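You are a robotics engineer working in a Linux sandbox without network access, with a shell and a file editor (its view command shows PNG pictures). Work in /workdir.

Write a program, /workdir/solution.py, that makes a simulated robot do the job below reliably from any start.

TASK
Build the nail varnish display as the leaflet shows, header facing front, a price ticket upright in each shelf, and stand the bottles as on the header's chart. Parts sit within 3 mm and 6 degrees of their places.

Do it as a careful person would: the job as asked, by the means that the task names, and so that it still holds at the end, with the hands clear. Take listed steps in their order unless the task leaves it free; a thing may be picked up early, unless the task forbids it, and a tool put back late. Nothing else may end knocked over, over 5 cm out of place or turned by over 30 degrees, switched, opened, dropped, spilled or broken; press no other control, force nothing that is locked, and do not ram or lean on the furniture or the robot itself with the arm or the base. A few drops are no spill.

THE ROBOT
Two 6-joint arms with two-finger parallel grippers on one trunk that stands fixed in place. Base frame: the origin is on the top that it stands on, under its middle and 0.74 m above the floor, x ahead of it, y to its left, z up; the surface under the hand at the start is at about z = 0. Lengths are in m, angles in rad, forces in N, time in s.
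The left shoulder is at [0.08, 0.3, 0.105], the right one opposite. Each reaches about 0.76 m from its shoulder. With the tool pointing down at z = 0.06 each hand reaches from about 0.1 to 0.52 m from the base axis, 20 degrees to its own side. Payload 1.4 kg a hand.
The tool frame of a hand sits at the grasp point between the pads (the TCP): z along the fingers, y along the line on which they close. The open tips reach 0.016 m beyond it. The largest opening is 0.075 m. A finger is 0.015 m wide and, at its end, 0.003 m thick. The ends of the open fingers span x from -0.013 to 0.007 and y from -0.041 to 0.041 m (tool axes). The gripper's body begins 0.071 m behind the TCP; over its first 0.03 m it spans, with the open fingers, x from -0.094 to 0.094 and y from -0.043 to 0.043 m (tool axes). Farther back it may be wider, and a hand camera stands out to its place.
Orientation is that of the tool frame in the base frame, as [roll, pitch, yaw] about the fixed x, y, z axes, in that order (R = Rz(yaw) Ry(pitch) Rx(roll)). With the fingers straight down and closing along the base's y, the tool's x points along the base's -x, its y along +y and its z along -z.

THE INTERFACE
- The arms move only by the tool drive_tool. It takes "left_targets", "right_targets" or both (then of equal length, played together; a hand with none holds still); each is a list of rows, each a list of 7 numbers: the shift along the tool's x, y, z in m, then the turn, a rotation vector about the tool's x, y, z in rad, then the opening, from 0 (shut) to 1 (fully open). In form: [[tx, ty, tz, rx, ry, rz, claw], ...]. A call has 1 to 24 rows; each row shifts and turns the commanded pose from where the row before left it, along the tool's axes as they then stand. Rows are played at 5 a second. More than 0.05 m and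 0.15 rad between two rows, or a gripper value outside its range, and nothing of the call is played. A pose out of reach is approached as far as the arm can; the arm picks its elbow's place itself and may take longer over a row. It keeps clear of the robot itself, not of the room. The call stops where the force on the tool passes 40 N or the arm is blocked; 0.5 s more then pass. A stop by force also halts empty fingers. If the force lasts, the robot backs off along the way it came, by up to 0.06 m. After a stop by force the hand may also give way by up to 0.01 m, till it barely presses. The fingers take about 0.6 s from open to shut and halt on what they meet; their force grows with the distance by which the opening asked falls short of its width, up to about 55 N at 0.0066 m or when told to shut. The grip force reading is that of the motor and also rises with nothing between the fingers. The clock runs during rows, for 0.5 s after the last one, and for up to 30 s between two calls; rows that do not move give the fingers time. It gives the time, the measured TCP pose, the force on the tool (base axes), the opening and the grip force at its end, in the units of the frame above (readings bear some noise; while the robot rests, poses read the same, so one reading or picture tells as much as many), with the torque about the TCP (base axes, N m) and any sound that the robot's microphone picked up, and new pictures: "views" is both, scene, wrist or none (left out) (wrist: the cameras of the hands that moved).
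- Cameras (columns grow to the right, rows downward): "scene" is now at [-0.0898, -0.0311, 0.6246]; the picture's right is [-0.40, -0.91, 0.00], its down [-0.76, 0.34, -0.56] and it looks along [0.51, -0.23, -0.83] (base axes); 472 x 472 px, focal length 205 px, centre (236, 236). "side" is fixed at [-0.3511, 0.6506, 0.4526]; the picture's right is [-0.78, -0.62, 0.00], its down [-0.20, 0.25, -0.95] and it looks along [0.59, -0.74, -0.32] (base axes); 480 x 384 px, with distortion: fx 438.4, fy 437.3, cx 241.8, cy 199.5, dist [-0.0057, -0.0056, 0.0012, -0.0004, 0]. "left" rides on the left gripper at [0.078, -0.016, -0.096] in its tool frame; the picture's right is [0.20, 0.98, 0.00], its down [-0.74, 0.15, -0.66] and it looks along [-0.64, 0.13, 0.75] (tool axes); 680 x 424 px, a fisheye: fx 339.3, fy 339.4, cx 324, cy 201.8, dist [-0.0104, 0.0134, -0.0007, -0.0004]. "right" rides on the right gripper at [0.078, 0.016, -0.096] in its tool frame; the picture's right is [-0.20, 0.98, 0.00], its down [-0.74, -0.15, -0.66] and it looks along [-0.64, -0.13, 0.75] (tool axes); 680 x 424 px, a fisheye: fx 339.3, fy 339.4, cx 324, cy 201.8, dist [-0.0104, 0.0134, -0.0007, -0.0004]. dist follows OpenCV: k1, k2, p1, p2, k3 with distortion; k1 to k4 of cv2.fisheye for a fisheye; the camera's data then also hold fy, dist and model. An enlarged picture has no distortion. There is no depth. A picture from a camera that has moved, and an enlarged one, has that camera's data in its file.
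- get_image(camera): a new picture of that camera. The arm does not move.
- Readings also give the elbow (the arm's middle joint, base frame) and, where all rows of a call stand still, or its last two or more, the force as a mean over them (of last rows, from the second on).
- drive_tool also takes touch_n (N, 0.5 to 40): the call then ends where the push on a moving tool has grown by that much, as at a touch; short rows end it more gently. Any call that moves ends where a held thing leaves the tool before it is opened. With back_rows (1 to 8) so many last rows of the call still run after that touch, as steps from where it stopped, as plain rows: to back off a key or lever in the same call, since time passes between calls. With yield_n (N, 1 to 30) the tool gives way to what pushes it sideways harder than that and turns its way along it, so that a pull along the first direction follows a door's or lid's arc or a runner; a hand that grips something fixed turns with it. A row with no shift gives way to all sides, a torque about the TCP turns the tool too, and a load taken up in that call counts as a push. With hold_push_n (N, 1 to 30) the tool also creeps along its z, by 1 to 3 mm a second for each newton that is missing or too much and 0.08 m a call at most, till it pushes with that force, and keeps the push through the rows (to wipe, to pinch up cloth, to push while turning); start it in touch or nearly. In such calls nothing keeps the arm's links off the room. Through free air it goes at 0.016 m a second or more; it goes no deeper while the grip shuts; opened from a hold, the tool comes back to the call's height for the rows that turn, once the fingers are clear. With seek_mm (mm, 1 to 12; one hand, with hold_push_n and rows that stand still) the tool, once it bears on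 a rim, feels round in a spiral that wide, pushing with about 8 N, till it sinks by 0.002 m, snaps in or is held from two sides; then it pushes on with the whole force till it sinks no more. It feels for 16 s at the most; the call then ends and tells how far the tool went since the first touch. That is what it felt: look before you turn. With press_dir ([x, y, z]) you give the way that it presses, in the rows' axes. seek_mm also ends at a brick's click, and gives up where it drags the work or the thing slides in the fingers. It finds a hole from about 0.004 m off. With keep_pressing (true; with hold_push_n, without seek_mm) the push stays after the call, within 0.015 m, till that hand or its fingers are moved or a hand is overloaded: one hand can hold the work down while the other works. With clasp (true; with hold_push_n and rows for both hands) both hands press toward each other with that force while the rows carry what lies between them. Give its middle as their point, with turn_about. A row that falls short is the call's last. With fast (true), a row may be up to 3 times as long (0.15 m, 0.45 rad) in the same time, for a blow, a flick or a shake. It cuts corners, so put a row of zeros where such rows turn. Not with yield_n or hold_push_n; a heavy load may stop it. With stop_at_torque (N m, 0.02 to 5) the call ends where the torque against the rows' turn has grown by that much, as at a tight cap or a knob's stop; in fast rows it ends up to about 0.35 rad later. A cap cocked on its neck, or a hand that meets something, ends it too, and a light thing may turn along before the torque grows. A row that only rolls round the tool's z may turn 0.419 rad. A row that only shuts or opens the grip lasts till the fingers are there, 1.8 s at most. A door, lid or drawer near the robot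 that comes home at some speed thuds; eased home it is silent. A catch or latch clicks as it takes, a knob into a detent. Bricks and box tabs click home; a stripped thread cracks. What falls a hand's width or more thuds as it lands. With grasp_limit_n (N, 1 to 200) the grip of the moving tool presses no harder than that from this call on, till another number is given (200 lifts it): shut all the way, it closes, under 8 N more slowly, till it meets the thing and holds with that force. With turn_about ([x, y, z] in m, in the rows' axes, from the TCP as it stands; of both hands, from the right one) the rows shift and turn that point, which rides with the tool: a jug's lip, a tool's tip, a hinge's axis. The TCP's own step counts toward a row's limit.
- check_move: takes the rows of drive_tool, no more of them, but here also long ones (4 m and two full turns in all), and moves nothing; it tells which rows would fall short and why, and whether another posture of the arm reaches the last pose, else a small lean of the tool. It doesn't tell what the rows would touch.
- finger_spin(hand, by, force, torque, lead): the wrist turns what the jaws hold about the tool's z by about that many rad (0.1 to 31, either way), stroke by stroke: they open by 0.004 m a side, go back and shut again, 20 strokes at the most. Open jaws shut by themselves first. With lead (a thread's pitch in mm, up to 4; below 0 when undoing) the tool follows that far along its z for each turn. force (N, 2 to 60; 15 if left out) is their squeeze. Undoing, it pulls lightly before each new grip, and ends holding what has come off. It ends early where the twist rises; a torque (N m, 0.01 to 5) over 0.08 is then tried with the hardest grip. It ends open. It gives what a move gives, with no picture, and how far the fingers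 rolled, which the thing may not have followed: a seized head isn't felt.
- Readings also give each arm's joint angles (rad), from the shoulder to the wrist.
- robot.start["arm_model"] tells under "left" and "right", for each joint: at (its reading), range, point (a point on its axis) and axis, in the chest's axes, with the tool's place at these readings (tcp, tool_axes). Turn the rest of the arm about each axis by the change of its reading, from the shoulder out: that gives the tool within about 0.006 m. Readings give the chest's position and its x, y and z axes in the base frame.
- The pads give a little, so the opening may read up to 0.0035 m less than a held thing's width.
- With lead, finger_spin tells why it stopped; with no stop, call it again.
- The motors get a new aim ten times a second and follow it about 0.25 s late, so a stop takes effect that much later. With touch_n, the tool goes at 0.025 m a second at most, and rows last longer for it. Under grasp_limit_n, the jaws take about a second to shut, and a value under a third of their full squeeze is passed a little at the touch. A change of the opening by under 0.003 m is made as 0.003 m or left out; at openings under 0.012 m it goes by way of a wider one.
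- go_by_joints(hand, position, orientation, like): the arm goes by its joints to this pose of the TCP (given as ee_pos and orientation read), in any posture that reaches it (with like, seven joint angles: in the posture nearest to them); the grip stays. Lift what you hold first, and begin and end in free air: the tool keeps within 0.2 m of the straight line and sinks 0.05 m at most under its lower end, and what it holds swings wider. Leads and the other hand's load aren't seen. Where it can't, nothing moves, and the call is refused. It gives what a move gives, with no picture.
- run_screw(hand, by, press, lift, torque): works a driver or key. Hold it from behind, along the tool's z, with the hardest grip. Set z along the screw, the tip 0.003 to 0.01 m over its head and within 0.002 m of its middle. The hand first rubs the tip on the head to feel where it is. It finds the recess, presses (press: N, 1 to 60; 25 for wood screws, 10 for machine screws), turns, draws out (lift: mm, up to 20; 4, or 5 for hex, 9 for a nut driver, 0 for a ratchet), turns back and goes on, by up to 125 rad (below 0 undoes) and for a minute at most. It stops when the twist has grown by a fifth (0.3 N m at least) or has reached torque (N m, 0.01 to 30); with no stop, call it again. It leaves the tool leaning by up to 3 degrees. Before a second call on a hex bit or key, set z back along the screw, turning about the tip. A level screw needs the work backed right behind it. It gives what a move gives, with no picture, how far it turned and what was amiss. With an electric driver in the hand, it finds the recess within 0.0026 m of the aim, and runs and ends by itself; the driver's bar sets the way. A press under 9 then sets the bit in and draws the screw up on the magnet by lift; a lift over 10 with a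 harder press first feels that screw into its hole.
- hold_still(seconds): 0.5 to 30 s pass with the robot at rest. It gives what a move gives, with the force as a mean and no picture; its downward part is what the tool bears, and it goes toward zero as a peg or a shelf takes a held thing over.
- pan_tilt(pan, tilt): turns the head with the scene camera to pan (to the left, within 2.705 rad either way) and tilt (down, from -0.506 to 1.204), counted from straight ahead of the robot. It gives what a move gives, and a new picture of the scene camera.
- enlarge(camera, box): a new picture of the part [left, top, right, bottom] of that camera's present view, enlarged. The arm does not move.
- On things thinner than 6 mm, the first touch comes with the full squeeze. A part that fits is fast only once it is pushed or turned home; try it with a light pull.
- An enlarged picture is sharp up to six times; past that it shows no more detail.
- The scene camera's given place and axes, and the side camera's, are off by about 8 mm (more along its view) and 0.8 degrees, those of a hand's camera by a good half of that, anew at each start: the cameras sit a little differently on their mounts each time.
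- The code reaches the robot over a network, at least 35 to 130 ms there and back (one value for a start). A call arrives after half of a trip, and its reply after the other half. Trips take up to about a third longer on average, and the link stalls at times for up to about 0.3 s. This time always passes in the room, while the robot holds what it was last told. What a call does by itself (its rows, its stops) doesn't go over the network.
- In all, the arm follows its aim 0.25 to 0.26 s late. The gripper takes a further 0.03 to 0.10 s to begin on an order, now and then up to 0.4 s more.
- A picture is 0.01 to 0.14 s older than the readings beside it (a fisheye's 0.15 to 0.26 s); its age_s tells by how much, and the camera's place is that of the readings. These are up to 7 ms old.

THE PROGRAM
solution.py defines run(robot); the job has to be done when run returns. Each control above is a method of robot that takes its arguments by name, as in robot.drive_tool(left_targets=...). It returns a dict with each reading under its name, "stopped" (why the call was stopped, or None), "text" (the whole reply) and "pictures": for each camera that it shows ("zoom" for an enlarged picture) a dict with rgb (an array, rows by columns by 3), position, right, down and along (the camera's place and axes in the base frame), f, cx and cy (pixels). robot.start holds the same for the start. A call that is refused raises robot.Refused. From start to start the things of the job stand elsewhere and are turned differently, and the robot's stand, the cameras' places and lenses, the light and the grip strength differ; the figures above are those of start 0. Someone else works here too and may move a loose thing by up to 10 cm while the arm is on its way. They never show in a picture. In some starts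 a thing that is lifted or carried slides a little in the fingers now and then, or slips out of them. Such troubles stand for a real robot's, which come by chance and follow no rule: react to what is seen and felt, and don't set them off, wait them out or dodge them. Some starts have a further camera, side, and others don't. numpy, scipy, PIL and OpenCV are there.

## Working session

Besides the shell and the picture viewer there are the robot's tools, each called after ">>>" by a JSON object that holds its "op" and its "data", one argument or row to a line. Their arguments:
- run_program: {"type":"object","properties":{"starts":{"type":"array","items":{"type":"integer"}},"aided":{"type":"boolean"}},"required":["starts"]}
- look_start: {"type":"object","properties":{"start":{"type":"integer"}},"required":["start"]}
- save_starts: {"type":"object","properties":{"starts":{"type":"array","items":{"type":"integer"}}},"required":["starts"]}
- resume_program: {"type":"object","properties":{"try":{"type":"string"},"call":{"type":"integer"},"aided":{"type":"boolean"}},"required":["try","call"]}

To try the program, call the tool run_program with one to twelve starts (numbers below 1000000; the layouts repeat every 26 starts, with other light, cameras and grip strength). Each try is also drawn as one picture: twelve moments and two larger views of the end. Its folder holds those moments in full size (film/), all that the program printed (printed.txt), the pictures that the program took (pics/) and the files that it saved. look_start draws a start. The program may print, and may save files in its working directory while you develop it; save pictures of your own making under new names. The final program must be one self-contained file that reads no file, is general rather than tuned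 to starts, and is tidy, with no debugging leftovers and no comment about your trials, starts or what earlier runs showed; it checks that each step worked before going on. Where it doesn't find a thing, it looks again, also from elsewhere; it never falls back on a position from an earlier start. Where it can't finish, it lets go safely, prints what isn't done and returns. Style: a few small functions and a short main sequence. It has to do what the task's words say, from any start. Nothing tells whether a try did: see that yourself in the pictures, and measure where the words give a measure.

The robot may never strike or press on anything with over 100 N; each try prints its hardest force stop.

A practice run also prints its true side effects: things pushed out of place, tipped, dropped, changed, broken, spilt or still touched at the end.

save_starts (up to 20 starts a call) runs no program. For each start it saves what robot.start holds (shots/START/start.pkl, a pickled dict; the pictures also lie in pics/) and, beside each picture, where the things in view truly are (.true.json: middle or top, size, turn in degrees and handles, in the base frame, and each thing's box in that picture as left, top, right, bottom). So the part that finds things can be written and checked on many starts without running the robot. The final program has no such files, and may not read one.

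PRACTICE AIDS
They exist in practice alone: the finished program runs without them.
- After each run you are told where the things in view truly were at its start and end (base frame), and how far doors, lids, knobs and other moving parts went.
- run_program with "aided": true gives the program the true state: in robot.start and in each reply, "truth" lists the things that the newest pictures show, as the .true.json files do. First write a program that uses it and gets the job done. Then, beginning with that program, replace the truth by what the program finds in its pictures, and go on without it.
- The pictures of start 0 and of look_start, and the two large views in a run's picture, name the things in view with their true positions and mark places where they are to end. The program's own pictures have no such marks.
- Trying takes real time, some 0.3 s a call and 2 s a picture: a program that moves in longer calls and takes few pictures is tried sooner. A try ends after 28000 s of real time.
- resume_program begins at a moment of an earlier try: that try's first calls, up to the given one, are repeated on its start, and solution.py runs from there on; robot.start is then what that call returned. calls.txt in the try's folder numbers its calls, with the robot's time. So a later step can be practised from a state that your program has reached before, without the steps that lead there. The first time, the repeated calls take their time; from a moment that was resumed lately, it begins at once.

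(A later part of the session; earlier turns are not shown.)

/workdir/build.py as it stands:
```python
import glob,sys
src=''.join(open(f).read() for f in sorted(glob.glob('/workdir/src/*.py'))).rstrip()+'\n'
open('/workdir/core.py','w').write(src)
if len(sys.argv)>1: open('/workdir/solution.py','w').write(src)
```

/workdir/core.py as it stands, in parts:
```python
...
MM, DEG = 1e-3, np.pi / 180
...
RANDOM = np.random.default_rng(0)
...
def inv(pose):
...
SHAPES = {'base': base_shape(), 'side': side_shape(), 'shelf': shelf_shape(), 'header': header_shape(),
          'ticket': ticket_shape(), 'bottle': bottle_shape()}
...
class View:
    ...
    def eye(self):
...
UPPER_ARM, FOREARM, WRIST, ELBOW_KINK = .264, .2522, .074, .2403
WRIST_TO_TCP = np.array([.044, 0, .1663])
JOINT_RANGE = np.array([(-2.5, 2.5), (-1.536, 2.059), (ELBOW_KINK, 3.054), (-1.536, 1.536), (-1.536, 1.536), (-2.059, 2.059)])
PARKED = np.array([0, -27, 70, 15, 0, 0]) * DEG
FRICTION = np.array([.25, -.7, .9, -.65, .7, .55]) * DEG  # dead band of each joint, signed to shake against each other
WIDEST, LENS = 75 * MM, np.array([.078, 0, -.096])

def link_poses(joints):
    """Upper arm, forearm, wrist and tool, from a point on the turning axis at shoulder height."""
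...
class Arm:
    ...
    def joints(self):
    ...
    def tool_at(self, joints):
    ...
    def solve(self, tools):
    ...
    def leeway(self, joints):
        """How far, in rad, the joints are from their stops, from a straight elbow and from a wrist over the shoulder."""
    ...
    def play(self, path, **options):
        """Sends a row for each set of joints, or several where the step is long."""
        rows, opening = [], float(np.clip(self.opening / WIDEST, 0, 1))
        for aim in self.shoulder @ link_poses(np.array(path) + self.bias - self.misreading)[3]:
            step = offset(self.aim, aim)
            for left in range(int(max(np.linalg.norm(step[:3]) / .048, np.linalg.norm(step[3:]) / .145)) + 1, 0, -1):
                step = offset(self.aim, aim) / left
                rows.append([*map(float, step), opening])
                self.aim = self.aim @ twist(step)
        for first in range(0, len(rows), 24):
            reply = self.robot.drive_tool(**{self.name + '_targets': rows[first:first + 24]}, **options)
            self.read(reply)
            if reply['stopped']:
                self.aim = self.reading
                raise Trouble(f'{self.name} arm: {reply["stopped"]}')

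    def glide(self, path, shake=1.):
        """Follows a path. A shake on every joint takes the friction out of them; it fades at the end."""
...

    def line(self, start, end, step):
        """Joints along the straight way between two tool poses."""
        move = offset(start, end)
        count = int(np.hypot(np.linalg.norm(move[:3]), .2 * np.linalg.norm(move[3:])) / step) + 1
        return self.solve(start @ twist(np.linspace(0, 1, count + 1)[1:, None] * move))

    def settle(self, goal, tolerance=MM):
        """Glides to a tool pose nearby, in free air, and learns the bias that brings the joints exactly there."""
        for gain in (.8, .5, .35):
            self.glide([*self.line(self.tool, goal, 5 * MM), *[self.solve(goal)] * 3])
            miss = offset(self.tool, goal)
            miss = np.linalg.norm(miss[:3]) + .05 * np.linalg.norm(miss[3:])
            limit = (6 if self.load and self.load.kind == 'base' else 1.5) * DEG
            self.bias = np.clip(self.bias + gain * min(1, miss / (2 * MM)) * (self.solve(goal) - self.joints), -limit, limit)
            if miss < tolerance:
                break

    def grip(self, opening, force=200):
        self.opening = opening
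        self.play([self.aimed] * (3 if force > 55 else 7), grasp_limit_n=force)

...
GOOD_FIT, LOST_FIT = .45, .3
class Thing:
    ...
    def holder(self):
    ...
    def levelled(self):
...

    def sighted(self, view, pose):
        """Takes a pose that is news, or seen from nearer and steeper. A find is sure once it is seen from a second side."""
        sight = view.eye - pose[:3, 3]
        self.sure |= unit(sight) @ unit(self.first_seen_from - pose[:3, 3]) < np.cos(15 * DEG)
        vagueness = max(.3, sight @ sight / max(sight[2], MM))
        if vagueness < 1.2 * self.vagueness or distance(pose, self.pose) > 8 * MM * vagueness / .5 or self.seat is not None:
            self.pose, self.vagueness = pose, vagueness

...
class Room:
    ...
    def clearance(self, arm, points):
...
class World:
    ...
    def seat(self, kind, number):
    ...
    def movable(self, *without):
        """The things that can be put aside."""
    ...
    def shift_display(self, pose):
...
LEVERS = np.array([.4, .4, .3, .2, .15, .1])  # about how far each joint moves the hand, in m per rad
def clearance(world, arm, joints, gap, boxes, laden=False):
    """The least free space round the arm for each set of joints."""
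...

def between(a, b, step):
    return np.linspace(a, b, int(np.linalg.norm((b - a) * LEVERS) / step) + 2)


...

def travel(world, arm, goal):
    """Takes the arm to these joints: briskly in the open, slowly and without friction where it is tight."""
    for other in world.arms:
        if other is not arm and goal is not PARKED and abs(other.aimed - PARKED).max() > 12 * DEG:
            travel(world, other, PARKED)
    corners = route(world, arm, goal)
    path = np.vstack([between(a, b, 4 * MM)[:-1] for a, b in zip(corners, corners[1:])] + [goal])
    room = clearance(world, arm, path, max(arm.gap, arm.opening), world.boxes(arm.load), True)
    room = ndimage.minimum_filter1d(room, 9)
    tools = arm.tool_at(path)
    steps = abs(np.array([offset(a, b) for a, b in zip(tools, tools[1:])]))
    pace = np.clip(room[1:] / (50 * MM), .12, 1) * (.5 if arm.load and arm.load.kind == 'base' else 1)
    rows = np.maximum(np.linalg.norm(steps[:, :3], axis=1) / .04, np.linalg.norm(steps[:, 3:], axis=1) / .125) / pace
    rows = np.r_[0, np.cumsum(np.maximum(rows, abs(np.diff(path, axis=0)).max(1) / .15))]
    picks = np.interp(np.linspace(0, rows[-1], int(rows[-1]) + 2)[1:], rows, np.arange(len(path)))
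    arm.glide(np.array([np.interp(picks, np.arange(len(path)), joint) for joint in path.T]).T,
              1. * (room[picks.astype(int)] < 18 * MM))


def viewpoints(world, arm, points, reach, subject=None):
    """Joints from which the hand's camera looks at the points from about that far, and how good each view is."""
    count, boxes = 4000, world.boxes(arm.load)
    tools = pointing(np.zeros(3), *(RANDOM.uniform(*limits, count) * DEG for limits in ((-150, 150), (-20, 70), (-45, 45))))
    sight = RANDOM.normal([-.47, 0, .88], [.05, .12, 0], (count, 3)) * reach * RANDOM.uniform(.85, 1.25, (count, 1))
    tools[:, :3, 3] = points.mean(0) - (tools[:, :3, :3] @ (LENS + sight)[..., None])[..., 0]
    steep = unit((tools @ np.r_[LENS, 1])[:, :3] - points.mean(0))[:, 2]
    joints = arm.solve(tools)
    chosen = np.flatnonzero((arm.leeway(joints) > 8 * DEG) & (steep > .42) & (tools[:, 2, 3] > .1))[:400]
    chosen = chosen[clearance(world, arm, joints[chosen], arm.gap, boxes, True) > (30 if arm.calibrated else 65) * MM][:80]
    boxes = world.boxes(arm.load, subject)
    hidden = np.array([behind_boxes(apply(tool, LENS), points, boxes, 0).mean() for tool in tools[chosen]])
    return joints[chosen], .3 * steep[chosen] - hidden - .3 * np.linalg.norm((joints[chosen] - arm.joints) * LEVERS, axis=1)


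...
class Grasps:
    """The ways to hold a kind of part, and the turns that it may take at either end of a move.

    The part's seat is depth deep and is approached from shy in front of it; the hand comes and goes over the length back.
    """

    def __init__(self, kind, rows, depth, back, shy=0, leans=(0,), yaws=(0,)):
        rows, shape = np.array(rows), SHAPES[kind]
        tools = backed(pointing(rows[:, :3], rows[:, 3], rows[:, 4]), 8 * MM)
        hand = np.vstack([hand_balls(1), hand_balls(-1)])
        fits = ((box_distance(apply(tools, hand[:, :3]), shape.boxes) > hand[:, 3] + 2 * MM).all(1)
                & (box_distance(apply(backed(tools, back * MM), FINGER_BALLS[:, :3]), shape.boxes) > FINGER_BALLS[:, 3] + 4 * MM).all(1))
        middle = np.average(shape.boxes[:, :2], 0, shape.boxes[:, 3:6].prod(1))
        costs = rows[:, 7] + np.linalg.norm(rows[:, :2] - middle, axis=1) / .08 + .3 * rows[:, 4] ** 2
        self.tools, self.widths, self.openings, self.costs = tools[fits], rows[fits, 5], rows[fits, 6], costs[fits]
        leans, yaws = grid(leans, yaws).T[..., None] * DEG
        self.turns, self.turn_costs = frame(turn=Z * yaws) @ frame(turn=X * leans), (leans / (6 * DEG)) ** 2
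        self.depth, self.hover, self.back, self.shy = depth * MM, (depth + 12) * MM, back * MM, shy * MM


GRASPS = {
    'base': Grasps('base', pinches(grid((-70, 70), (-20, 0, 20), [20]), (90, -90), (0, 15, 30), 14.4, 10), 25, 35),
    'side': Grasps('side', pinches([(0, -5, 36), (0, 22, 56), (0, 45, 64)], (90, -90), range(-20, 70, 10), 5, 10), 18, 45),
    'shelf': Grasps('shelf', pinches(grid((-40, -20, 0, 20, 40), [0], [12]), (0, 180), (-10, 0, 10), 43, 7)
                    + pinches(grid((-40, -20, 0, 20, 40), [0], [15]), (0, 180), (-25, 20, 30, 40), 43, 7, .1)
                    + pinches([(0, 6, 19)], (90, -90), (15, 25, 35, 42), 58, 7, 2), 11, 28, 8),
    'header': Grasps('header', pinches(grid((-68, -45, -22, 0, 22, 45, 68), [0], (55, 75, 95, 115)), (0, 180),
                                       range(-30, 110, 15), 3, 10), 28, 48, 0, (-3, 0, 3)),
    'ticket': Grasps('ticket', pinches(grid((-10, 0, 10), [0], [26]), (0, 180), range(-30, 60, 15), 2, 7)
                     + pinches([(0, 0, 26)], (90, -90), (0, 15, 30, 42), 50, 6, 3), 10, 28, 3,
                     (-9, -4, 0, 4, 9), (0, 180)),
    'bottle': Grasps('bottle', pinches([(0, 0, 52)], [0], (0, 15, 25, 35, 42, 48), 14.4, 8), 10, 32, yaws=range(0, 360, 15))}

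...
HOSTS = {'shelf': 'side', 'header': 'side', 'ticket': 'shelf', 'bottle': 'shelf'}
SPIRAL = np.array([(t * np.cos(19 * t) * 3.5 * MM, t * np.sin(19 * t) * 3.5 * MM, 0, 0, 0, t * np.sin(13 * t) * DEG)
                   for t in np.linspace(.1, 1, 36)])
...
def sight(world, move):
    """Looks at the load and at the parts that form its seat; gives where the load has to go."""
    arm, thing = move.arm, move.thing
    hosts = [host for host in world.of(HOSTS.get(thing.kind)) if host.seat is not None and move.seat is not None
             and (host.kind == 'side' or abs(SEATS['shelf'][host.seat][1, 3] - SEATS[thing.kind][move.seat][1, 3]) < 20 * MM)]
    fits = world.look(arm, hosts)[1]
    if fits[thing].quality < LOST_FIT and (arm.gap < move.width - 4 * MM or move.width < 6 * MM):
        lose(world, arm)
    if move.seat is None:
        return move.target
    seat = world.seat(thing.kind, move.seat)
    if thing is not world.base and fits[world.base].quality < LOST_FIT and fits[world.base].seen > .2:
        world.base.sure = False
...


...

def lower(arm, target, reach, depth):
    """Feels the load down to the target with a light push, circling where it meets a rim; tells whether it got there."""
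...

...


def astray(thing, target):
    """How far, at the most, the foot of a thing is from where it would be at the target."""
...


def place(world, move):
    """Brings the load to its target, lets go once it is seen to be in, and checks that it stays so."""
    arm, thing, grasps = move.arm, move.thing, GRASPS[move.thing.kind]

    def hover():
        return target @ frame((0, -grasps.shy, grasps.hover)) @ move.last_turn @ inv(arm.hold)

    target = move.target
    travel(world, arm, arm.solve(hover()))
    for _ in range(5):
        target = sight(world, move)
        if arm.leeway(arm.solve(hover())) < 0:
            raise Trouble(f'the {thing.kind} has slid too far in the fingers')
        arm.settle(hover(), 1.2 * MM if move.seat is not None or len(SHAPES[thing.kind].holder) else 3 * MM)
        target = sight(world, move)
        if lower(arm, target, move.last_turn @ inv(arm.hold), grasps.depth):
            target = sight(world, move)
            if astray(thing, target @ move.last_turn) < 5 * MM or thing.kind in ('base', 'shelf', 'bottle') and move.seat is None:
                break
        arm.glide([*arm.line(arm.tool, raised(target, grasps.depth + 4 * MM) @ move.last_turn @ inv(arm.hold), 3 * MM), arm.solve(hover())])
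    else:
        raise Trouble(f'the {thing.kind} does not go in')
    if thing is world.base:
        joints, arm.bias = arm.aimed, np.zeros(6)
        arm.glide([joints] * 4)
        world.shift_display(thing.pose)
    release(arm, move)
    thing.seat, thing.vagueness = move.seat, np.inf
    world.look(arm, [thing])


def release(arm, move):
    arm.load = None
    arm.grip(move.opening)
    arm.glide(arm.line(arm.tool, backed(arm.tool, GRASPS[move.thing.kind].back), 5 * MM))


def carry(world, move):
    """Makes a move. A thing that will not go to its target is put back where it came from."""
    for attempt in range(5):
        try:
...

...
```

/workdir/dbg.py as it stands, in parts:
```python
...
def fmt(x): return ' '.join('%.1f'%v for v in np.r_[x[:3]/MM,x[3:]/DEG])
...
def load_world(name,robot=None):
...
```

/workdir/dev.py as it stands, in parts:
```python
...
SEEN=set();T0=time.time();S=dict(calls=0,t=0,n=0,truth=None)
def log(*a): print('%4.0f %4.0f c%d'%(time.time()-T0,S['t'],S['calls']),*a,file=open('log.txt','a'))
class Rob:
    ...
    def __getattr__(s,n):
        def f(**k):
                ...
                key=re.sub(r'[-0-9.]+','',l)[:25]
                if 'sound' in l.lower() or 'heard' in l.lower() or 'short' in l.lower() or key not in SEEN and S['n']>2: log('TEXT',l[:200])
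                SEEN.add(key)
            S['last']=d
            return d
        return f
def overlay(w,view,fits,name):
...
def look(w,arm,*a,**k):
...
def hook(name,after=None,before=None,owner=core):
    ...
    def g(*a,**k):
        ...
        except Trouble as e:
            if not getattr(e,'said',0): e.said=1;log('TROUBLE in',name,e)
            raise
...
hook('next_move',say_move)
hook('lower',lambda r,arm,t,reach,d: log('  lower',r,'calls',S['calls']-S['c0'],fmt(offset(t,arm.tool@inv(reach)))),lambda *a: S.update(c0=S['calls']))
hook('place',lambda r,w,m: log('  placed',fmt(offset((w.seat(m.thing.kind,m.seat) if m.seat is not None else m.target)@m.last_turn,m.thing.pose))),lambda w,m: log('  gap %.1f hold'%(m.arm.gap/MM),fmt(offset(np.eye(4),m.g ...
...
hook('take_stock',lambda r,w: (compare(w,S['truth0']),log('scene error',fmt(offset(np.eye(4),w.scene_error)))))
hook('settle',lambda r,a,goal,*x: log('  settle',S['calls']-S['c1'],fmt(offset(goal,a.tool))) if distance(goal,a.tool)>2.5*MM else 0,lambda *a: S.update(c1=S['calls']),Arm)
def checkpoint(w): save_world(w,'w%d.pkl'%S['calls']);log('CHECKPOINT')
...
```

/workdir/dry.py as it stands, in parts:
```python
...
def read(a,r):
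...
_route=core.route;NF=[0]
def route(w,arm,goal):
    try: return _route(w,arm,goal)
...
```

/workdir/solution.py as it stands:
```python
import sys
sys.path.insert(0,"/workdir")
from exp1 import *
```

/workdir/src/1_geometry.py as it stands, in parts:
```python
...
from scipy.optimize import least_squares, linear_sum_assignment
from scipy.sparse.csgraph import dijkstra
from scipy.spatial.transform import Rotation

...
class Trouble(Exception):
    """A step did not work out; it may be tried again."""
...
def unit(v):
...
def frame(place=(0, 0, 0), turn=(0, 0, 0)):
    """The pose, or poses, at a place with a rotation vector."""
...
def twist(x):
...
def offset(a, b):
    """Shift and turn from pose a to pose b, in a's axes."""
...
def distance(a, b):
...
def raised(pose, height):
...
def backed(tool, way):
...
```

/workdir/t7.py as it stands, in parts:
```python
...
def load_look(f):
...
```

```bash
cd /workdir && cat > t17.py <<'E'
from t7 import *
w=load_world('runs/019_start19/w417.pkl');a=w.arms[1]
for f in ('runs/022_start19/looks/005.pkl','runs/019_start19/looks/067.pkl'):
    L,v,rgb=load_look(f);T=[x[1] for x in L['fits'] if x[4]][0];T=w.seat('ticket',2 if '022' in f else 0);P=[x[1] for x in L['fits'] if x[4]][0];hold=inv(L['tool'])@P@frame(turn=Z*np.pi*(P[:3,0]@T[:3,0]<0))
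    q=a.solve(T@inv(hold));print(q/DEG)
    J=np.array([offset(T,a.tool_at(q+1e-6*e)@hold)/1e-6 for e in np.eye(6)])
    for K in ([80,80,80,10,10,10],[80,80,80,40,10,10],[80,80,80,20,20,10],[80,80,80,5,5,5]):
        d=J[:,2]/K;c=d@J;print(K,'k %.2f'%(1/c[2]/1000),fmt(c/c[2]*6*MM))
E
python3 t17.py
```

```text
[ 64.331  20.708  91.106  54.475   7.434 -27.128]
[80, 80, 80, 10, 10, 10] k 0.38 -3.9 2.1 6.0 0.6 1.2 0.0
[80, 80, 80, 40, 10, 10] k 0.39 -3.1 1.7 6.0 0.5 1.0 0.0
[80, 80, 80, 20, 20, 10] k 0.39 -3.4 1.8 6.0 0.6 1.0 0.0
[80, 80, 80, 5, 5, 5] k 0.38 -5.0 2.7 6.0 0.8 1.4 0.0
[ 53.079  35.004  57.745  76.713   9.693 -38.672]
[80, 80, 80, 10, 10, 10] k 0.33 -2.0 1.5 6.0 0.7 0.9 0.0
[80, 80, 80, 40, 10, 10] k 0.33 -1.5 1.1 6.0 0.6 0.8 0.0
[80, 80, 80, 20, 20, 10] k 0.33 -1.6 1.2 6.0 0.7 0.8 0.0
[80, 80, 80, 5, 5, 5] k 0.33 -2.6 2.0 6.0 0.8 1.0 0.0
```

```bash
cd /workdir && python3 - <<'E'
import re
def sub(f,a,b):
    s=open(f).read();assert s.count(a)==1,(f,a,s.count(a));open(f,'w').write(s.replace(a,b))
def between(f,a,b,new):
    s=open(f).read();i=s.index(a);j=s.index(b,i);open(f,'w').write(s[:i]+new+s[j:])
open('ed.py','w').write('''def sub(f,a,b):
    s=open(f).read();assert s.count(a)==1,(f,a,s.count(a));open(f,'w').write(s.replace(a,b))
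def span(f,a,b,new):
    s=open(f).read();i=s.index(a);j=s.index(b,i+1) if b else len(s);open(f,'w').write(s[:i]+new+s[j:])
import glob
G,PA,V,A,W,P,K,J=sorted(glob.glob('/workdir/src/*.py'))
''')
from ed import *
span(P,'def route(','def travel(','''def step_out(arm, joints, aim, room):
    """Of some steps from these joints, one that gains free space and, after that, leads toward the aim."""
    tool, size = arm.tool_at(joints), RANDOM.uniform(.02, .12)
    steps = np.vstack([arm.solve(np.array([raised(tool, size), backed(tool, size)])),
                       joints + size * unit(RANDOM.normal([0, -.5, 0, 0, 0, 0], 1, (14, 6))) / LEVERS])
    gains = np.minimum(room(steps), .06) - .15 * travel_length(steps, aim) - (arm.leeway(steps) < DEG)
    return steps[np.argmax(gains + RANDOM.normal(0, 4 * MM, len(steps)))]


def route(world, arm, goal):
    """Corners of a way through joint space that keeps its distance from everything, as far as its ends allow."""
    def room(joints):
        return clearance(world, arm, joints, max(arm.gap, arm.opening), boxes, True)

    def joined(a, b):
        path = between(a, b, .5 * margin)
        needed = np.minimum(margin, (spare + travel_length(path[:, None], ends) * margin / .12).min(1))
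        return ((arm.leeway(path) > min(0, arm.leeway(ends).min() - DEG)).all()
                and all((room(path[k::4]) > needed[k::4]).all() for k in (1, 3, 0, 2) if k < len(path)))

    def shortened(chain):
        cut = next(k for k in range(len(chain) - 1, 0, -1) if k == 1 or joined(chain[0], chain[k]))
        return chain[:1] + (shortened(chain[cut:]) if cut < len(chain) - 1 else chain[-1:])

    boxes, ends = world.boxes(arm.load), np.array([arm.aimed, goal])
    spare = room(ends) - 2 * MM
    for margin in np.array([25, 18, 12, 8, 5]) * MM * (1 if arm.calibrated else 2.5):
        trees = [[[end]] for end in ends]  # chains of corners, grown from both ends
        for turn in range(100):
            own, other = trees[turn % 2], trees[1 - turn % 2]
            chain = own[int(len(own) * np.sqrt(RANDOM.random()))]
            if turn:
                chain = chain + [step_out(arm, chain[-1], other[-1][-1], room)]
                if not joined(*chain[-2:]):
                    continue
                own.append(chain)
            for link in sorted(other, key=lambda link: travel_length(link[-1], chain[-1]))[:2] + other[-1:]:
                if joined(chain[-1], link[-1]):
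                    return shortened((chain + link[::-1])[::-1 if turn % 2 else 1])
    raise Trouble(f'no free way for the {arm.name} arm')


''')
sub(P,'''def between(a, b, step):
    return np.linspace(a, b, int(np.linalg.norm((b - a) * LEVERS) / step) + 2)
''','''def travel_length(a, b):
    return np.linalg.norm((b - a) * LEVERS, axis=-1)


def between(a, b, step):
    return np.linspace(a, b, int(travel_length(a, b) / step) + 2)
''')
sub(P,".3 * np.linalg.norm((joints[chosen] - arm.joints) * LEVERS, axis=1)",".3 * travel_length(joints[chosen], arm.joints)")
sub(G,"from scipy.sparse.csgraph import dijkstra\n","")
E
python3 build.py; cat > t16.py <<'E'
from dbg import *
for f in sys.argv[1:]:
    w=load_world('pics/rf%s.pkl'%f);arm=[a for a in w.arms if a.name==w.dump[0]][0];g=w.dump[1];out=[]
    for k in range(5):
        t=time.time()
        try:
            c=route(w,arm,g);p=np.vstack([between(a,b,.004) for a,b in zip(c,c[1:])]);r=clearance(w,arm,p,max(arm.gap,arm.opening),w.boxes(arm.load),True)
            out.append('%d %.2f tight%d %.1fs'%(len(c),sum(travel_length(a,b) for a,b in zip(c,c[1:])),(r<.018).sum(),time.time()-t))
        except Trouble: out.append('FAIL %.1fs'%(time.time()-t))
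    print(f,'%.2f'%travel_length(arm.aimed,g),out)
E
OMP_NUM_THREADS=1 python3 t16.py 22_1 22_3 22_6 22_10 22_20 8_28 8_31
```

```text
22_1 0.55 ['4 0.70 tight10 0.2s', '4 0.75 tight7 0.1s', '4 0.71 tight8 0.1s', '4 0.81 tight6 0.1s', '5 0.76 tight9 0.1s']
22_3 0.65 ['5 0.97 tight2 0.2s', '6 1.05 tight3 0.3s', '5 0.92 tight3 0.2s', '4 1.03 tight6 0.2s', '5 1.08 tight3 0.3s']
22_6 0.81 ['5 1.06 tight6 0.9s', '5 1.01 tight5 0.3s', '4 1.14 tight8 1.4s', '5 1.03 tight6 0.3s', '5 1.07 tight6 0.6s']
22_10 0.81 ['6 1.20 tight8 0.6s', '6 1.15 tight8 0.4s', '5 1.12 tight7 0.3s', '5 1.09 tight9 1.1s', '5 1.09 tight9 0.4s']
22_20 0.82 ['4 1.03 tight28 1.1s', '5 1.16 tight15 1.0s', '5 1.16 tight15 0.4s', '5 1.03 tight17 0.6s', '5 1.06 tight12 0.3s']
8_28 0.71 ['5 1.15 tight3 0.3s', '4 1.22 tight3 0.3s', '5 1.15 tight4 0.5s', '5 1.05 tight5 0.8s', '5 1.19 tight5 0.4s']
8_31 0.71 ['5 1.10 tight3 0.6s', '5 1.13 tight8 0.9s', '5 1.12 tight3 0.6s', '4 1.08 tight6 0.4s', '5 1.12 tight3 0.4s']
```

```bash
cd /workdir && python3 - <<'E'
from ed import *
sub(A,"WIDEST, LENS =","STIFFNESS = np.array([8, 8, 8, 2, 1, 1])  # of the joints, relative to each other\nWIDEST, LENS =")
sub(A,"""        for aim in self.shoulder @ link_poses(np.array(path) + self.bias - self.misreading)[3]:
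""","""        for aim in self.shoulder @ link_poses(np.clip(np.array(path) + self.bias - self.misreading, *JOINT_RANGE.T))[3]:
""")
sub(A,"(ELBOW_KINK, 3.054)","(ELBOW_KINK + .1, 3.054)")
span(A,"    def line(self","    def settle",'''    def line(self, step, *poses):
        """Joints along the straight ways from where the tool is through these poses."""
        tools = []
        for start, end in zip((self.tool, *poses), poses):
            move = offset(start, end)
            count = int(np.hypot(np.linalg.norm(move[:3]), .2 * np.linalg.norm(move[3:])) / step) + 1
            tools += list(start @ twist(np.linspace(0, 1, count + 1)[1:, None] * move))
        return self.solve(np.array(tools))

    def give(self):
        """How the joints yield to a push on the load from below, for each metre that the load is raised by it."""
        heights = (self.tool_at(self.joints + 1e-4 * np.eye(7, 6)) @ self.hold)[:, 2, 3]
        slopes = (heights[:6] - heights[6]) / 1e-4
        return slopes / STIFFNESS / (slopes ** 2 / STIFFNESS).sum()

''')
sub(A,"self.glide([*self.line(self.tool, goal, 5 * MM), *[self.solve(goal)] * 3])","self.glide(self.line(4.5 * MM, *[goal] * 4))")
span(K,"SPIRAL =","def sight",'''WIGGLE = np.array([np.sqrt(np.sin(t)) * np.array([5 * MM * np.cos(4 * t), 5 * MM * np.sin(4 * t), 0, 0, 0, DEG * np.sin(3 * t)])
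                   for t in np.linspace(0, 3.14, 20)])


def pick(world, move):
    """Looks at the thing from just before the grasp, takes it and lifts it clear of its holder."""
    arm, thing, grasps = move.arm, move.thing, GRASPS[move.thing.kind]
    arm.grip(move.opening)
    travel(world, arm, arm.solve(backed(move.start @ move.first_turn @ move.grasp, grasps.back)))
    neighbours = [other for other in world.movable(thing) if distance(other.pose, thing.pose) < .1]
    if world.look(arm, [thing] + neighbours)[1][thing].quality < GOOD_FIT or distance(thing.pose, move.start) > 15 * MM:
        thing.sure = False
        raise Trouble(f'the {thing.kind} is not where it was')
    goal = thing.pose @ move.first_turn @ move.grasp
    arm.settle(backed(goal, .85 * grasps.back), 2.5 * MM)
    free_bias = arm.bias
    arm.settle(goal, 3.5 * MM)
    if distance(arm.tool, goal) < 5 * MM:
        arm.grip(0, 8 if thing.kind == 'ticket' and move.width > 10 * MM else 200)
    if not arm.holds(move.width) or arm.gap > move.width + 3 * MM:
        arm.bias = free_bias
        release(arm, move)
        raise Trouble(f'the fingers missed the {thing.kind}')
    world.holders, thing.racked, thing.seat = np.vstack([world.holders, thing.holder]), False, None
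    arm.load, arm.hold = thing, inv(move.grasp)
    arm.glide(arm.line(4 * MM, raised(goal, grasps.hover)))
    if thing is world.base:
        arm.settle(raised(goal, grasps.hover), 4 * MM)
    sight(world, move)


''')
sub(K,"if fits[thing].quality < LOST_FIT and (arm.gap < move.width - 4 * MM or move.width < 6 * MM):","if fits[thing].quality < GOOD_FIT and not arm.holds(move.width):")
sub(A,"    def grip(self",'''    def holds(self, width):
        return self.gap > max(width / 4, width - 5 * MM)

    def grip(self''')
span(K,"def lower(","def astray",'''def slanted(level, way):
    """A ticket goes in with the corner on one side ahead, is pushed toward that end of its slot, and is then levelled."""
    corner = frame(X * way * 22.6 * MM)
    shift, pitch = np.interp(level / MM, (0, 3, 7), (0, 3.5, -1.5)) * MM, np.interp(level / MM, (0, 3), (0, 8)) * DEG
    return frame(X * way * shift + Z * level) @ corner @ frame(turn=Y * way * pitch) @ inv(corner)


def lower(arm, target, reach, rim, way):
    """Feels the load down into its seat. Where it is held up it is wiggled, or else lifted a little and aimed anew."""
    def tool(level, wiggle=0):
        return target @ twist(aside + wiggle) @ slanted(level, way) @ reach

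    def miss(level):
        return offset(target @ slanted(level, way), arm.tool @ inv(reach))

    goals, top, aside, misses = [*np.arange(rim - 7 * MM, 2 * MM, -8 * MM), -MM], rim + 4 * MM, np.zeros(6), 0
    while goals and misses < 5:
        goal = goals[0]
        arm.glide(arm.line(2.5 * MM, *map(tool, [top, *np.arange(top, goal, -2 * MM), goal, goal])))
        level = goal + miss(goal)[2]
        landing = miss(level)
        if level > goal + 3.2 * MM and not (way and level > rim - 3 * MM):
            arm.glide(arm.solve(tool(level, WIGGLE)) - 6 * MM * arm.give())
        if miss(goal)[2] < 3.2 * MM:
            top = goals.pop(0)
        else:
            top, misses = level + 6 * MM, misses + 1
            aside[:2] = np.clip(aside[:2] - landing[:2] / 2 + RANDOM.normal(0, .25 * MM * misses, 2), -3 * MM, 3 * MM)
    return miss(0)[2]


''')
span(K,"def place(","def carry",'''def place(world, move):
    """Brings the load to its target and lets go once it is seen to be in."""
    arm, thing, grasps = move.arm, move.thing, GRASPS[move.thing.kind]

    def tool(level, way):
        return target @ frame(-Y * grasps.shy) @ slanted(level, way) @ move.last_turn @ inv(arm.hold)

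    def ease(way):
        joints = arm.solve(np.array([tool(3 * MM, way), tool(grasps.hover, way)]))
        return min(arm.leeway(joints).min() / 5, clearance(world, arm, joints, arm.gap, world.boxes(thing)).min())

    target, fitted = move.target, move.seat is not None or len(SHAPES[thing.kind].holder)
    way = max((-1, 1), key=ease) if thing.kind == 'ticket' else 0
    travel(world, arm, arm.solve(tool(grasps.hover, way)))
    for _ in range(4):
        target = sight(world, move)
        if arm.leeway(arm.solve(tool(grasps.hover, way))) < -2 * DEG:
            raise Trouble(f'the {thing.kind} has slid too far in the fingers')
        arm.settle(tool(grasps.hover, way), (1.5 if fitted else 3) * MM)
        target = sight(world, move)
        if lower(arm, target, move.last_turn @ inv(arm.hold), grasps.rim, way) < (4 if fitted else 8) * MM:
            target = sight(world, move)
            if astray(thing, target @ move.last_turn) < 5 * MM or not fitted:
                break
        arm.glide(arm.line(3 * MM, raised(arm.tool, 8 * MM), tool(grasps.hover, way)))
    else:
        raise Trouble(f'the {thing.kind} does not go in')
    joints = arm.joints
    if thing is world.base:
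        arm.bias = np.zeros(6)
        world.shift_display(thing.pose)
    arm.glide([joints] * 2, thing is world.base)
    release(arm, move)
    thing.seat, thing.vagueness = move.seat, np.inf
    world.look(arm, [thing])


def release(arm, move):
    arm.load = None
    arm.grip(move.opening)
    arm.glide(arm.line(5 * MM, backed(arm.tool, GRASPS[move.thing.kind].back)))


''')
sub(P,"The part's seat is depth deep and is approached from shy in front of it; the hand comes and goes over the length back.","""The part meets its seat's rim at the height rim and is clear of it at hover; it comes down from shy in front of it.
    The hand comes and goes over the length back.""")
sub(P,"rows, depth, back, shy=0","rows, rim, hover, back, shy=0")
sub(P,"self.depth, self.hover, self.back, self.shy = depth * MM, (depth + 12) * MM, back * MM, shy * MM","self.rim, self.hover, self.back, self.shy = np.array([rim, hover, back, shy]) * MM")
sub(P,"14.4, 10), 25, 35)","14.4, 10), 8, 37, 35)")
sub(P,"5, 10), 18, 45)","5, 10), 18, 30, 45)")
sub(P,"7, 2), 11, 28, 8)","7, 2), 11, 23, 28, 8)")
sub(P,"3, 10), 28, 48, 0,","3, 10), 20, 40, 48, 0,")
sub(P,"50, 6, 3), 10, 28, 3,","50, 6, 3), 10, 22, 28, 0,")
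sub(P,"14.4, 8), 10, 32,","14.4, 8), 10, 22, 32,")
sub('dev.py',"""hook('lower',lambda r,arm,t,reach,d: log('  lower',r,'calls'""","""hook('lower',lambda r,arm,t,reach,*d: log('  lower %.1f'%(r/MM),'calls'""")
E
grep -n "\.line(\|\.depth" src/*.py; python3 build.py; printf 'import sys\nsys.path.insert(0,"/workdir")\nfrom dev import *\ndef run(robot): dev_run(robot)\n' > solution.py; OMP_NUM_THREADS=1 timeout 500 python3 dry.py 19 22
```

```text
src/4_arm.py:167:            self.glide(self.line(4.5 * MM, *[goal] * 4))
src/7_skills.py:29:    arm.glide(arm.line(4 * MM, raised(goal, grasps.hover)))
src/7_skills.py:78:        arm.glide(arm.line(2.5 * MM, *map(tool, [top, *np.arange(top, goal, -2 * MM), goal, goal])))
src/7_skills.py:122:        arm.glide(arm.line(3 * MM, raised(arm.tool, 8 * MM), tool(grasps.hover, way)))
src/7_skills.py:138:    arm.glide(arm.line(5 * MM, backed(arm.tool, GRASPS[move.thing.kind].back)))
19 ok  moves 15 rows 2763 2+8s [] []
22 ok  moves 19 rows 3517 1+14s ['shelf None right 2.8', 'ticket 2 right 4.2'] []
```

```bash
cd /workdir && python3 - <<'E'
from ed import *
sub('dev.py',"            S['last']=d\n","            S['last']=d\n            if S['t']>S.setdefault('t0',S['t'])+2400: raise RuntimeError('dev time cap')\n")
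sub('dev.py',"""hook('settle',lambda r,a,goal,*x: log('  settle',S['calls']-S['c1'],fmt(offset(goal,a.tool))) if distance(goal,a.tool)>2.5*MM else 0""","""hook('settle',lambda r,a,goal,*x: log('  settle',S['calls']-S['c1'],fmt(offset(goal,a.tool)),'bias',np.round(a.bias/DEG,1)) if distance(goal,a.tool)>3.5*MM else 0""")
sub('dev.py',"key not in SEEN and S['n']>2","key not in SEEN and S['n']>2 and not l.startswith(('left','right','time','chest','head'))")
E
cat > sumr.py <<'E'
"""short summary of runs: python3 sumr.py 024"""
import sys,glob,re,collections
for d in sorted(glob.glob('/workdir/runs/%s_*'%sys.argv[1]),key=lambda d:int(d.split('start')[-1])%26):
    try: L=open(d+'/log.txt').read().splitlines()
    except FileNotFoundError: print(d,'no log');continue
    s=int(d.split('start')[-1]);last=L[-1].split()
    low=collections.defaultdict(list);k=None;ev=[]
    for l in L:
        p=l.split()
        if len(p)<4: continue
        if p[3]=='MOVE':
            k=p[4][:2]
            if p[5]=='None': ev.append('%s aside-%s'%(p[2],p[4]))
        if p[3]=='lower': low[k].append(p[6]+('' if float(p[4])<4 else '!'))
        if p[3] in('TROUBLE','PRINT','CRASH','STOPPED') or 'LOST' in l or p[3]=='TEXT' and 'stopped' not in l: ev.append(p[2]+' '+(' '.join(p[3:])[:70] if 'LOST' not in l else l[l.index('LOST'):]).replace('TROUBLE in','T').replace('the ',''))
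    print('== %d (L%d) real %s sim %s'%(s,s%26,last[0],last[1]),' '.join('%s:%s'%(k,','.join(v)) for k,v in low.items()))
    n=int(sys.argv[2]) if len(sys.argv)>2 else 6
    for e in ev if len(ev)<=n else ev[:n-2]+['... %d more'%(len(ev)-n)]+ev[-2:]: print('    ',e)
E
```

```text
(no output)
```

>>> {"op": "run_program", "data": {
  "starts": [104,107,108,111,117,123],
  "aided": true
}}

```text
start 104: the program ran to its end; ended at 1681 s after 695 calls; force stops 0; side effects: none; picture: runs/024_start104/film.png
truly, at the start (base frame, m): black display base middle [0.393, -0.201, 0.013], turned -102.0 degrees; purple stepped side middle [0.425, -0.385, 0.062], turned -82.0 degrees; purple stepped side middle [0.433, -0.44, 0.062], turned -82.0 degrees; white shelf bar middle [0.173, 0.124, 0.008], turned -158.0 degrees; white shelf bar middle [0.099, -0.14, 0.008], turned -52.0 degrees; white shelf bar middle [0.401, 0.06, 0.008], turned -76.0 degrees; pink header card middle [0.536, -0.007, 0.074], turned -96.0 degrees; yellow price ticket middle [0.364, -0.518, 0.023], turned -104.0 degrees; yellow price ticket middle [0.413, -0.53, 0.023], turned -104.0 degrees; yellow price ticket middle [0.461, -0.541, 0.023], turned -104.0 degrees; red nail varnish middle [0.176, -0.35, 0.033], turned -105.0 degrees; pink nail varnish middle [0.128, -0.396, 0.033], turned 103.0 degrees; orange nail varnish middle [0.265, -0.487, 0.033], turned -86.0 degrees; yellow nail varnish middle [0.252, -0.281, 0.033], turned -73.0 degrees; green nail varnish middle [0.23, -0.332, 0.033], turned -85.0 degrees; teal nail varnish middle [0.306, -0.561, 0.033], turned -38.0 degrees
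truly, at the end (base frame, m): black display base middle [0.407, -0.179, 0.013], turned -133.0 degrees; purple stepped side middle [0.455, -0.128, 0.063], turned -133.0 degrees; purple stepped side middle [0.359, -0.23, 0.063], turned -133.0 degrees; white shelf bar middle [0.4, -0.173, 0.067], turned -133.0 degrees; white shelf bar middle [0.366, -0.141, 0.039], turned -133.0 degrees; white shelf bar middle [0.433, -0.205, 0.095], turned -133.0 degrees; pink header card middle [0.46, -0.228, 0.159], turned -133.0 degrees; yellow price ticket middle [0.422, -0.193, 0.109], turned 47.0 degrees; yellow price ticket middle [0.388, -0.163, 0.081], turned 47.0 degrees; yellow price ticket middle [0.354, -0.129, 0.053], turned -133.0 degrees; red nail varnish middle [0.398, -0.116, 0.069], turned -96.0 degrees; pink nail varnish middle [0.371, -0.145, 0.069], turned 149.0 degrees; orange nail varnish middle [0.288, -0.536, 0.012], turned -140.0 degrees; yellow nail varnish middle [0.432, -0.149, 0.097], turned -78.0 degrees; green nail varnish middle [0.404, -0.178, 0.097], turned -70.0 degrees; teal nail varnish middle [0.377, -0.207, 0.097], turned 17.0 degrees

start 107: the program ran to its end; ended at 467 s after 189 calls; force stops 0; side effects: none; picture: runs/024_start107/film.png
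truly, at the start (base frame, m): black display base middle [0.373, 0.11, 0.013], turned -89.0 degrees; purple stepped side middle [0.423, -0.054, 0.062], turned -95.0 degrees; purple stepped side middle [0.418, -0.11, 0.062], turned -95.0 degrees; white shelf bar middle [0.188, 0.299, 0.008], turned 101.0 degrees; white shelf bar middle [0.292, 0.339, 0.008], turned -81.0 degrees; white shelf bar middle [0.384, 0.344, 0.008], turned -101.0 degrees; pink header card middle [0.524, 0.29, 0.074], turned -113.0 degrees; yellow price ticket middle [0.402, -0.248, 0.023], turned -51.0 degrees; yellow price ticket middle [0.441, -0.217, 0.023], turned -51.0 degrees; yellow price ticket middle [0.48, -0.185, 0.023], turned -51.0 degrees; red nail varnish middle [0.194, -0.09, 0.033], turned -106.0 degrees; pink nail varnish middle [0.157, -0.028, 0.033], turned 135.0 degrees; orange nail varnish middle [0.254, -0.282, 0.033], turned -112.0 degrees; yellow nail varnish middle [0.193, 0.032, 0.033], turned -105.0 degrees; green nail varnish middle [0.265, -0.02, 0.033], turned -108.0 degrees; teal nail varnish middle [0.196, -0.154, 0.033], turned -100.0 degrees
truly, at the end (base frame, m): black display base middle [0.373, 0.11, 0.013], turned -89.0 degrees; purple stepped side middle [0.374, 0.04, 0.063], turned -89.0 degrees; purple stepped side middle [0.372, 0.18, 0.063], turned -89.0 degrees; white shelf bar middle [0.409, 0.111, 0.095], turned -89.0 degrees; white shelf bar middle [0.317, 0.109, 0.039], turned -90.0 degrees; white shelf bar middle [0.363, 0.11, 0.067], turned -89.0 degrees; pink header card middle [0.524, 0.29, 0.074], turned -113.0 degrees; yellow price ticket middle [0.402, -0.248, 0.023], turned -51.0 degrees; yellow price ticket middle [0.441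, -0.217, 0.023], turned -51.0 degrees; yellow price ticket middle [0.48, -0.185, 0.023], turned -51.0 degrees; red nail varnish middle [0.194, -0.09, 0.033], turned -106.0 degrees; pink nail varnish middle [0.157, -0.028, 0.033], turned 135.0 degrees; orange nail varnish middle [0.254, -0.282, 0.033], turned -112.0 degrees; yellow nail varnish middle [0.193, 0.032, 0.033], turned -105.0 degrees; green nail varnish middle [0.265, -0.02, 0.033], turned -108.0 degrees; teal nail varnish middle [0.196, -0.154, 0.033], turned -100.0 degrees

start 108: the program ran to its end; ended at 1347 s after 551 calls; force stops 0; side effects: none; picture: runs/024_start108/film.png
truly, at the start (base frame, m): black display base middle [0.405, -0.224, 0.013], turned -91.0 degrees; purple stepped side middle [0.424, -0.369, 0.062], turned -98.0 degrees; purple stepped side middle [0.417, -0.425, 0.062], turned -98.0 degrees; white shelf bar middle [0.14, -0.143, 0.008], turned 7.0 degrees; white shelf bar middle [0.21, -0.001, 0.008], turned 150.0 degrees; white shelf bar middle [0.366, -0.011, 0.008], turned -102.0 degrees; pink header card middle [0.586, -0.044, 0.074], turned -72.0 degrees; yellow price ticket middle [0.38, -0.538, 0.023], turned -98.0 degrees; yellow price ticket middle [0.43, -0.545, 0.023], turned -98.0 degrees; yellow price ticket middle [0.479, -0.552, 0.023], turned -98.0 degrees; red nail varnish middle [0.307, -0.478, 0.033], turned -95.0 degrees; pink nail varnish middle [0.166, -0.39, 0.033], turned -69.0 degrees; orange nail varnish middle [0.195, -0.58, 0.033], turned -123.0 degrees; yellow nail varnish middle [0.211, -0.308, 0.033], turned -101.0 degrees; green nail varnish middle [0.271, -0.269, 0.033], turned -83.0 degrees; teal nail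 varnish middle [0.184, -0.513, 0.033], turned -63.0 degrees
truly, at the end (base frame, m): black display base middle [0.405, -0.224, 0.013], turned -91.0 degrees; purple stepped side middle [0.404, -0.294, 0.063], turned -91.0 degrees; purple stepped side middle [0.407, -0.154, 0.063], turned -91.0 degrees; white shelf bar middle [0.443, -0.225, 0.095], turned -91.0 degrees; white shelf bar middle [0.397, -0.225, 0.067], turned -91.0 degrees; white shelf bar middle [0.35, -0.223, 0.039], turned -91.0 degrees; pink header card middle [0.475, -0.226, 0.159], turned -91.0 degrees; yellow price ticket middle [0.427, -0.226, 0.109], turned -92.0 degrees; yellow price ticket middle [0.381, -0.225, 0.081], turned 89.0 degrees; yellow price ticket middle [0.335, -0.222, 0.053], turned 89.0 degrees; red nail varnish middle [0.357, -0.183, 0.069], turned -17.0 degrees; pink nail varnish middle [0.357, -0.223, 0.069], turned 15.0 degrees; orange nail varnish middle [0.356, -0.264, 0.069], turned -46.0 degrees; yellow nail varnish middle [0.404, -0.185, 0.097], turned -58.0 degrees; green nail varnish middle [0.403, -0.225, 0.097], turned -79.0 degrees; teal nail varnish middle [0.403, -0.264, 0.097], turned 27.0 degrees

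start 111: the program ran to its end; ended at 1609 s after 558 calls; force stops 0; side effects: none; picture: runs/024_start111/film.png
truly, at the start (base frame, m): black display base middle [0.379, -0.126, 0.013], turned -88.0 degrees; purple stepped side middle [0.427, -0.267, 0.062], turned -90.0 degrees; purple stepped side middle [0.426, -0.323, 0.062], turned -90.0 degrees; white shelf bar middle [0.122, -0.117, 0.008], turned -43.0 degrees; white shelf bar middle [0.169, 0.12, 0.008], turned -172.0 degrees; white shelf bar middle [0.382, 0.127, 0.008], turned 118.0 degrees; pink header card middle [0.528, -0.005, 0.074], turned -92.0 degrees; yellow price ticket middle [0.349, -0.44, 0.023], turned -106.0 degrees; yellow price ticket middle [0.397, -0.453, 0.023], turned -106.0 degrees; yellow price ticket middle [0.446, -0.467, 0.023], turned -106.0 degrees; red nail varnish middle [0.182, -0.34, 0.033], turned -86.0 degrees; pink nail varnish middle [0.313, -0.357, 0.033], turned -64.0 degrees; orange nail varnish middle [0.181, -0.426, 0.033], turned -54.0 degrees; yellow nail varnish middle [0.238, -0.197, 0.033], turned -85.0 degrees; green nail varnish middle [0.271, -0.255, 0.033], turned -97.0 degrees; teal nail varnish middle [0.298, -0.423, 0.033], turned -174.0 degrees
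truly, at the end (base frame, m): black display base middle [0.379, -0.126, 0.013], turned -88.0 degrees; purple stepped side middle [0.382, -0.196, 0.063], turned -88.0 degrees; purple stepped side middle [0.376, -0.056, 0.063], turned -88.0 degrees; white shelf bar middle [0.369, -0.126, 0.067], turned -88.0 degrees; white shelf bar middle [0.323, -0.129, 0.039], turned -88.0 degrees; white shelf bar middle [0.416, -0.125, 0.095], turned -88.0 degrees; pink header card middle [0.448, -0.124, 0.159], turned -88.0 degrees; yellow price ticket middle [0.4, -0.125, 0.109], turned 92.0 degrees; yellow price ticket middle [0.354, -0.126, 0.081], turned 92.0 degrees; yellow price ticket middle [0.307, -0.13, 0.053], turned -87.0 degrees; red nail varnish middle [0.182, -0.34, 0.033], turned -86.0 degrees; pink nail varnish middle [0.313, -0.357, 0.033], turned -64.0 degrees; orange nail varnish middle [0.181, -0.426, 0.033], turned -54.0 degrees; yellow nail varnish middle [0.238, -0.197, 0.033], turned -85.0 degrees; green nail varnish middle [0.271, -0.255, 0.033], turned -97.0 degrees; teal nail varnish middle [0.298, -0.423, 0.033], turned -174.0 degrees

start 117: the program ran to its end; ended at 1266 s after 464 calls; force stops 0; side effects: none; picture: runs/024_start117/film.png
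truly, at the start (base frame, m): black display base middle [0.35, -0.099, 0.013], turned -90.0 degrees; purple stepped side middle [0.432, -0.247, 0.062], turned -83.0 degrees; purple stepped side middle [0.439, -0.302, 0.062], turned -83.0 degrees; white shelf bar middle [0.235, 0.107, 0.008], turned -6.0 degrees; white shelf bar middle [0.158, -0.068, 0.008], turned -65.0 degrees; white shelf bar middle [0.595, -0.027, 0.008], turned -139.0 degrees; pink header card middle [0.452, 0.16, 0.074], turned -104.0 degrees; yellow price ticket middle [0.38, -0.446, 0.023], turned -70.0 degrees; yellow price ticket middle [0.427, -0.429, 0.023], turned -70.0 degrees; yellow price ticket middle [0.474, -0.412, 0.023], turned -70.0 degrees; red nail varnish middle [0.325, -0.365, 0.033], turned -84.0 degrees; pink nail varnish middle [0.182, -0.336, 0.033], turned -86.0 degrees; orange nail varnish middle [0.137, -0.467, 0.033], turned -103.0 degrees; yellow nail varnish middle [0.192, -0.203, 0.033], turned -66.0 degrees; green nail varnish middle [0.247, -0.228, 0.033], turned -110.0 degrees; teal nail varnish middle [0.311, -0.43, 0.033], turned -97.0 degrees
truly, at the end (base frame, m): black display base middle [0.318, -0.086, 0.013], turned -97.0 degrees; purple stepped side middle [0.309, -0.156, 0.063], turned -97.0 degrees; purple stepped side middle [0.326, -0.017, 0.063], turned -97.0 degrees; white shelf bar middle [0.353, -0.09, 0.095], turned -97.0 degrees; white shelf bar middle [0.262, -0.08, 0.039], turned -97.0 degrees; white shelf bar middle [0.307, -0.085, 0.067], turned -97.0 degrees; pink header card middle [0.452, 0.16, 0.074], turned -104.0 degrees; yellow price ticket middle [0.38, -0.446, 0.023], turned -70.0 degrees; yellow price ticket middle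 [0.427, -0.429, 0.023], turned -70.0 degrees; yellow price ticket middle [0.474, -0.412, 0.023], turned -70.0 degrees; red nail varnish middle [0.325, -0.365, 0.033], turned -84.0 degrees; pink nail varnish middle [0.182, -0.336, 0.033], turned -86.0 degrees; orange nail varnish middle [0.137, -0.467, 0.033], turned -103.0 degrees; yellow nail varnish middle [0.192, -0.203, 0.033], turned -66.0 degrees; green nail varnish middle [0.247, -0.228, 0.033], turned -110.0 degrees; teal nail varnish middle [0.311, -0.43, 0.033], turned -97.0 degrees

start 123: the program ran to its end; ended at 1752 s after 773 calls; force stops 0; side effects: none; picture: runs/024_start123/film.png
truly, at the start (base frame, m): black display base middle [0.298, 0.041, 0.013], turned -89.0 degrees; purple stepped side middle [0.415, -0.108, 0.062], turned -97.0 degrees; purple stepped side middle [0.408, -0.164, 0.062], turned -97.0 degrees; white shelf bar middle [0.241, 0.273, 0.008], turned -78.0 degrees; white shelf bar middle [0.353, 0.37, 0.008], turned 113.0 degrees; white shelf bar middle [0.565, 0.067, 0.008], turned -175.0 degrees; pink header card middle [0.536, 0.228, 0.074], turned -67.0 degrees; yellow price ticket middle [0.375, -0.302, 0.023], turned -81.0 degrees; yellow price ticket middle [0.425, -0.294, 0.023], turned -81.0 degrees; yellow price ticket middle [0.474, -0.287, 0.023], turned -81.0 degrees; red nail varnish middle [0.173, -0.178, 0.033], turned -64.0 degrees; pink nail varnish middle [0.292, -0.228, 0.033], turned -80.0 degrees; orange nail varnish middle [0.164, -0.251, 0.033], turned -85.0 degrees; yellow nail varnish middle [0.285, -0.102, 0.033], turned -81.0 degrees; green nail varnish middle [0.168, -0.06, 0.033], turned -128.0 degrees; teal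 nail varnish middle [0.292, -0.283, 0.033], turned 45.0 degrees
truly, at the end (base frame, m): black display base middle [0.298, 0.041, 0.013], turned -89.0 degrees; purple stepped side middle [0.296, 0.111, 0.063], turned -89.0 degrees; purple stepped side middle [0.3, -0.029, 0.063], turned -89.0 degrees; white shelf bar middle [0.242, 0.039, 0.039], turned -89.0 degrees; white shelf bar middle [0.289, 0.04, 0.067], turned -89.0 degrees; white shelf bar middle [0.335, 0.042, 0.095], turned -89.0 degrees; pink header card middle [0.367, 0.043, 0.159], turned -89.0 degrees; yellow price ticket middle [0.227, 0.039, 0.053], turned 91.0 degrees; yellow price ticket middle [0.32, 0.042, 0.109], turned 91.0 degrees; yellow price ticket middle [0.274, 0.041, 0.081], turned 91.0 degrees; red nail varnish middle [0.248, 0.078, 0.069], turned -146.0 degrees; pink nail varnish middle [0.292, -0.228, 0.033], turned -80.0 degrees; orange nail varnish middle [0.164, -0.251, 0.033], turned -85.0 degrees; yellow nail varnish middle [0.295, 0.081, 0.097], turned -152.0 degrees; green nail varnish middle [0.295, 0.039, 0.097], turned -156.0 degrees; teal nail varnish middle [0.296, 0.001, 0.097], turned 10.0 degrees
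```

```bash
cd /workdir; python3 sumr.py 024
```

```text
== 104 (L0) real 1718 sim 1681 si:9,5 sh:4,4,4 he:3 ti:2,5!,2,4 bo:8,2,2,8,2,2,2,7
     c71 LOST shelf
     c77 aside-base
     c99 STOPPED stopped in row 9 (right hand): held thing left tool; t
     c99 T lower right arm: stopped in row 9 (right hand): held th
     ... 48 more
     c695 T pick bottle is not where it was
     c695 PRINT Not done: bottle is not where it was
== 107 (L3) real 388 sim 466 si:3,5 sh:2,4,2
     c189 T next_move header cannot be brought to its place
     c189 T next_move header cannot be brought to its place
     c189 T next_move header cannot be brought to its place
     c189 T next_move header cannot be brought to its place
     ... 2 more
     c189 T next_move header cannot be brought to its place
     c189 PRINT Not done: header cannot be brought to its place
== 108 (L4) real 1407 sim 1347 si:5,3 sh:2,4,2 he:16!,3 ti:5!,5!,3,4,5!,3 bo:5,2,2,2,2,5,2,2,5
== 111 (L7) real 1397 sim 1608 si:5,3 sh:4,2,4,4 he:3,3 ti:2,2,6 bo:2,2
     c226 aside-shelf
     c443 TEXT right hand out of reach, approached as far as arm can: row 15
     c445 TEXT right hand out of reach, approached as far as arm can: row 3 
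     c446 TEXT right hand out of reach, approached as far as arm can: row 10
     ... 13 more
     c558 T pick fingers missed bottle
     c558 PRINT Not done: fingers missed bottle
== 117 (L13) real 1268 sim 1266 si:16!,15!,18!,15!,15!,15!,15!,18!,7,3,3 sh:2,2,7
     c49 LOST ticket ticket
     c82 LOST side
     c107 aside-base
     c124 STOPPED stopped in row 7 (right hand): held thing left tool; t
     ... 10 more
     c464 T next_move header cannot be brought to its place
     c464 PRINT Not done: header cannot be brought to its place
== 123 (L19) real 1909 sim 1752 si:3,3 sh:2,2,4 he:10 ti:10!,7!,5!,2,10!,14,8,6 bo:8,2,2,2,2,2,11
     c187 T pick header is not where it was
     c206 T pick header is not where it was
     c226 T pick header is not where it was
     c245 T pick header is not where it was
     ... 7 more
     c773 T pick bottle is not where it was
     c773 PRINT Not done: bottle is not where it was
```

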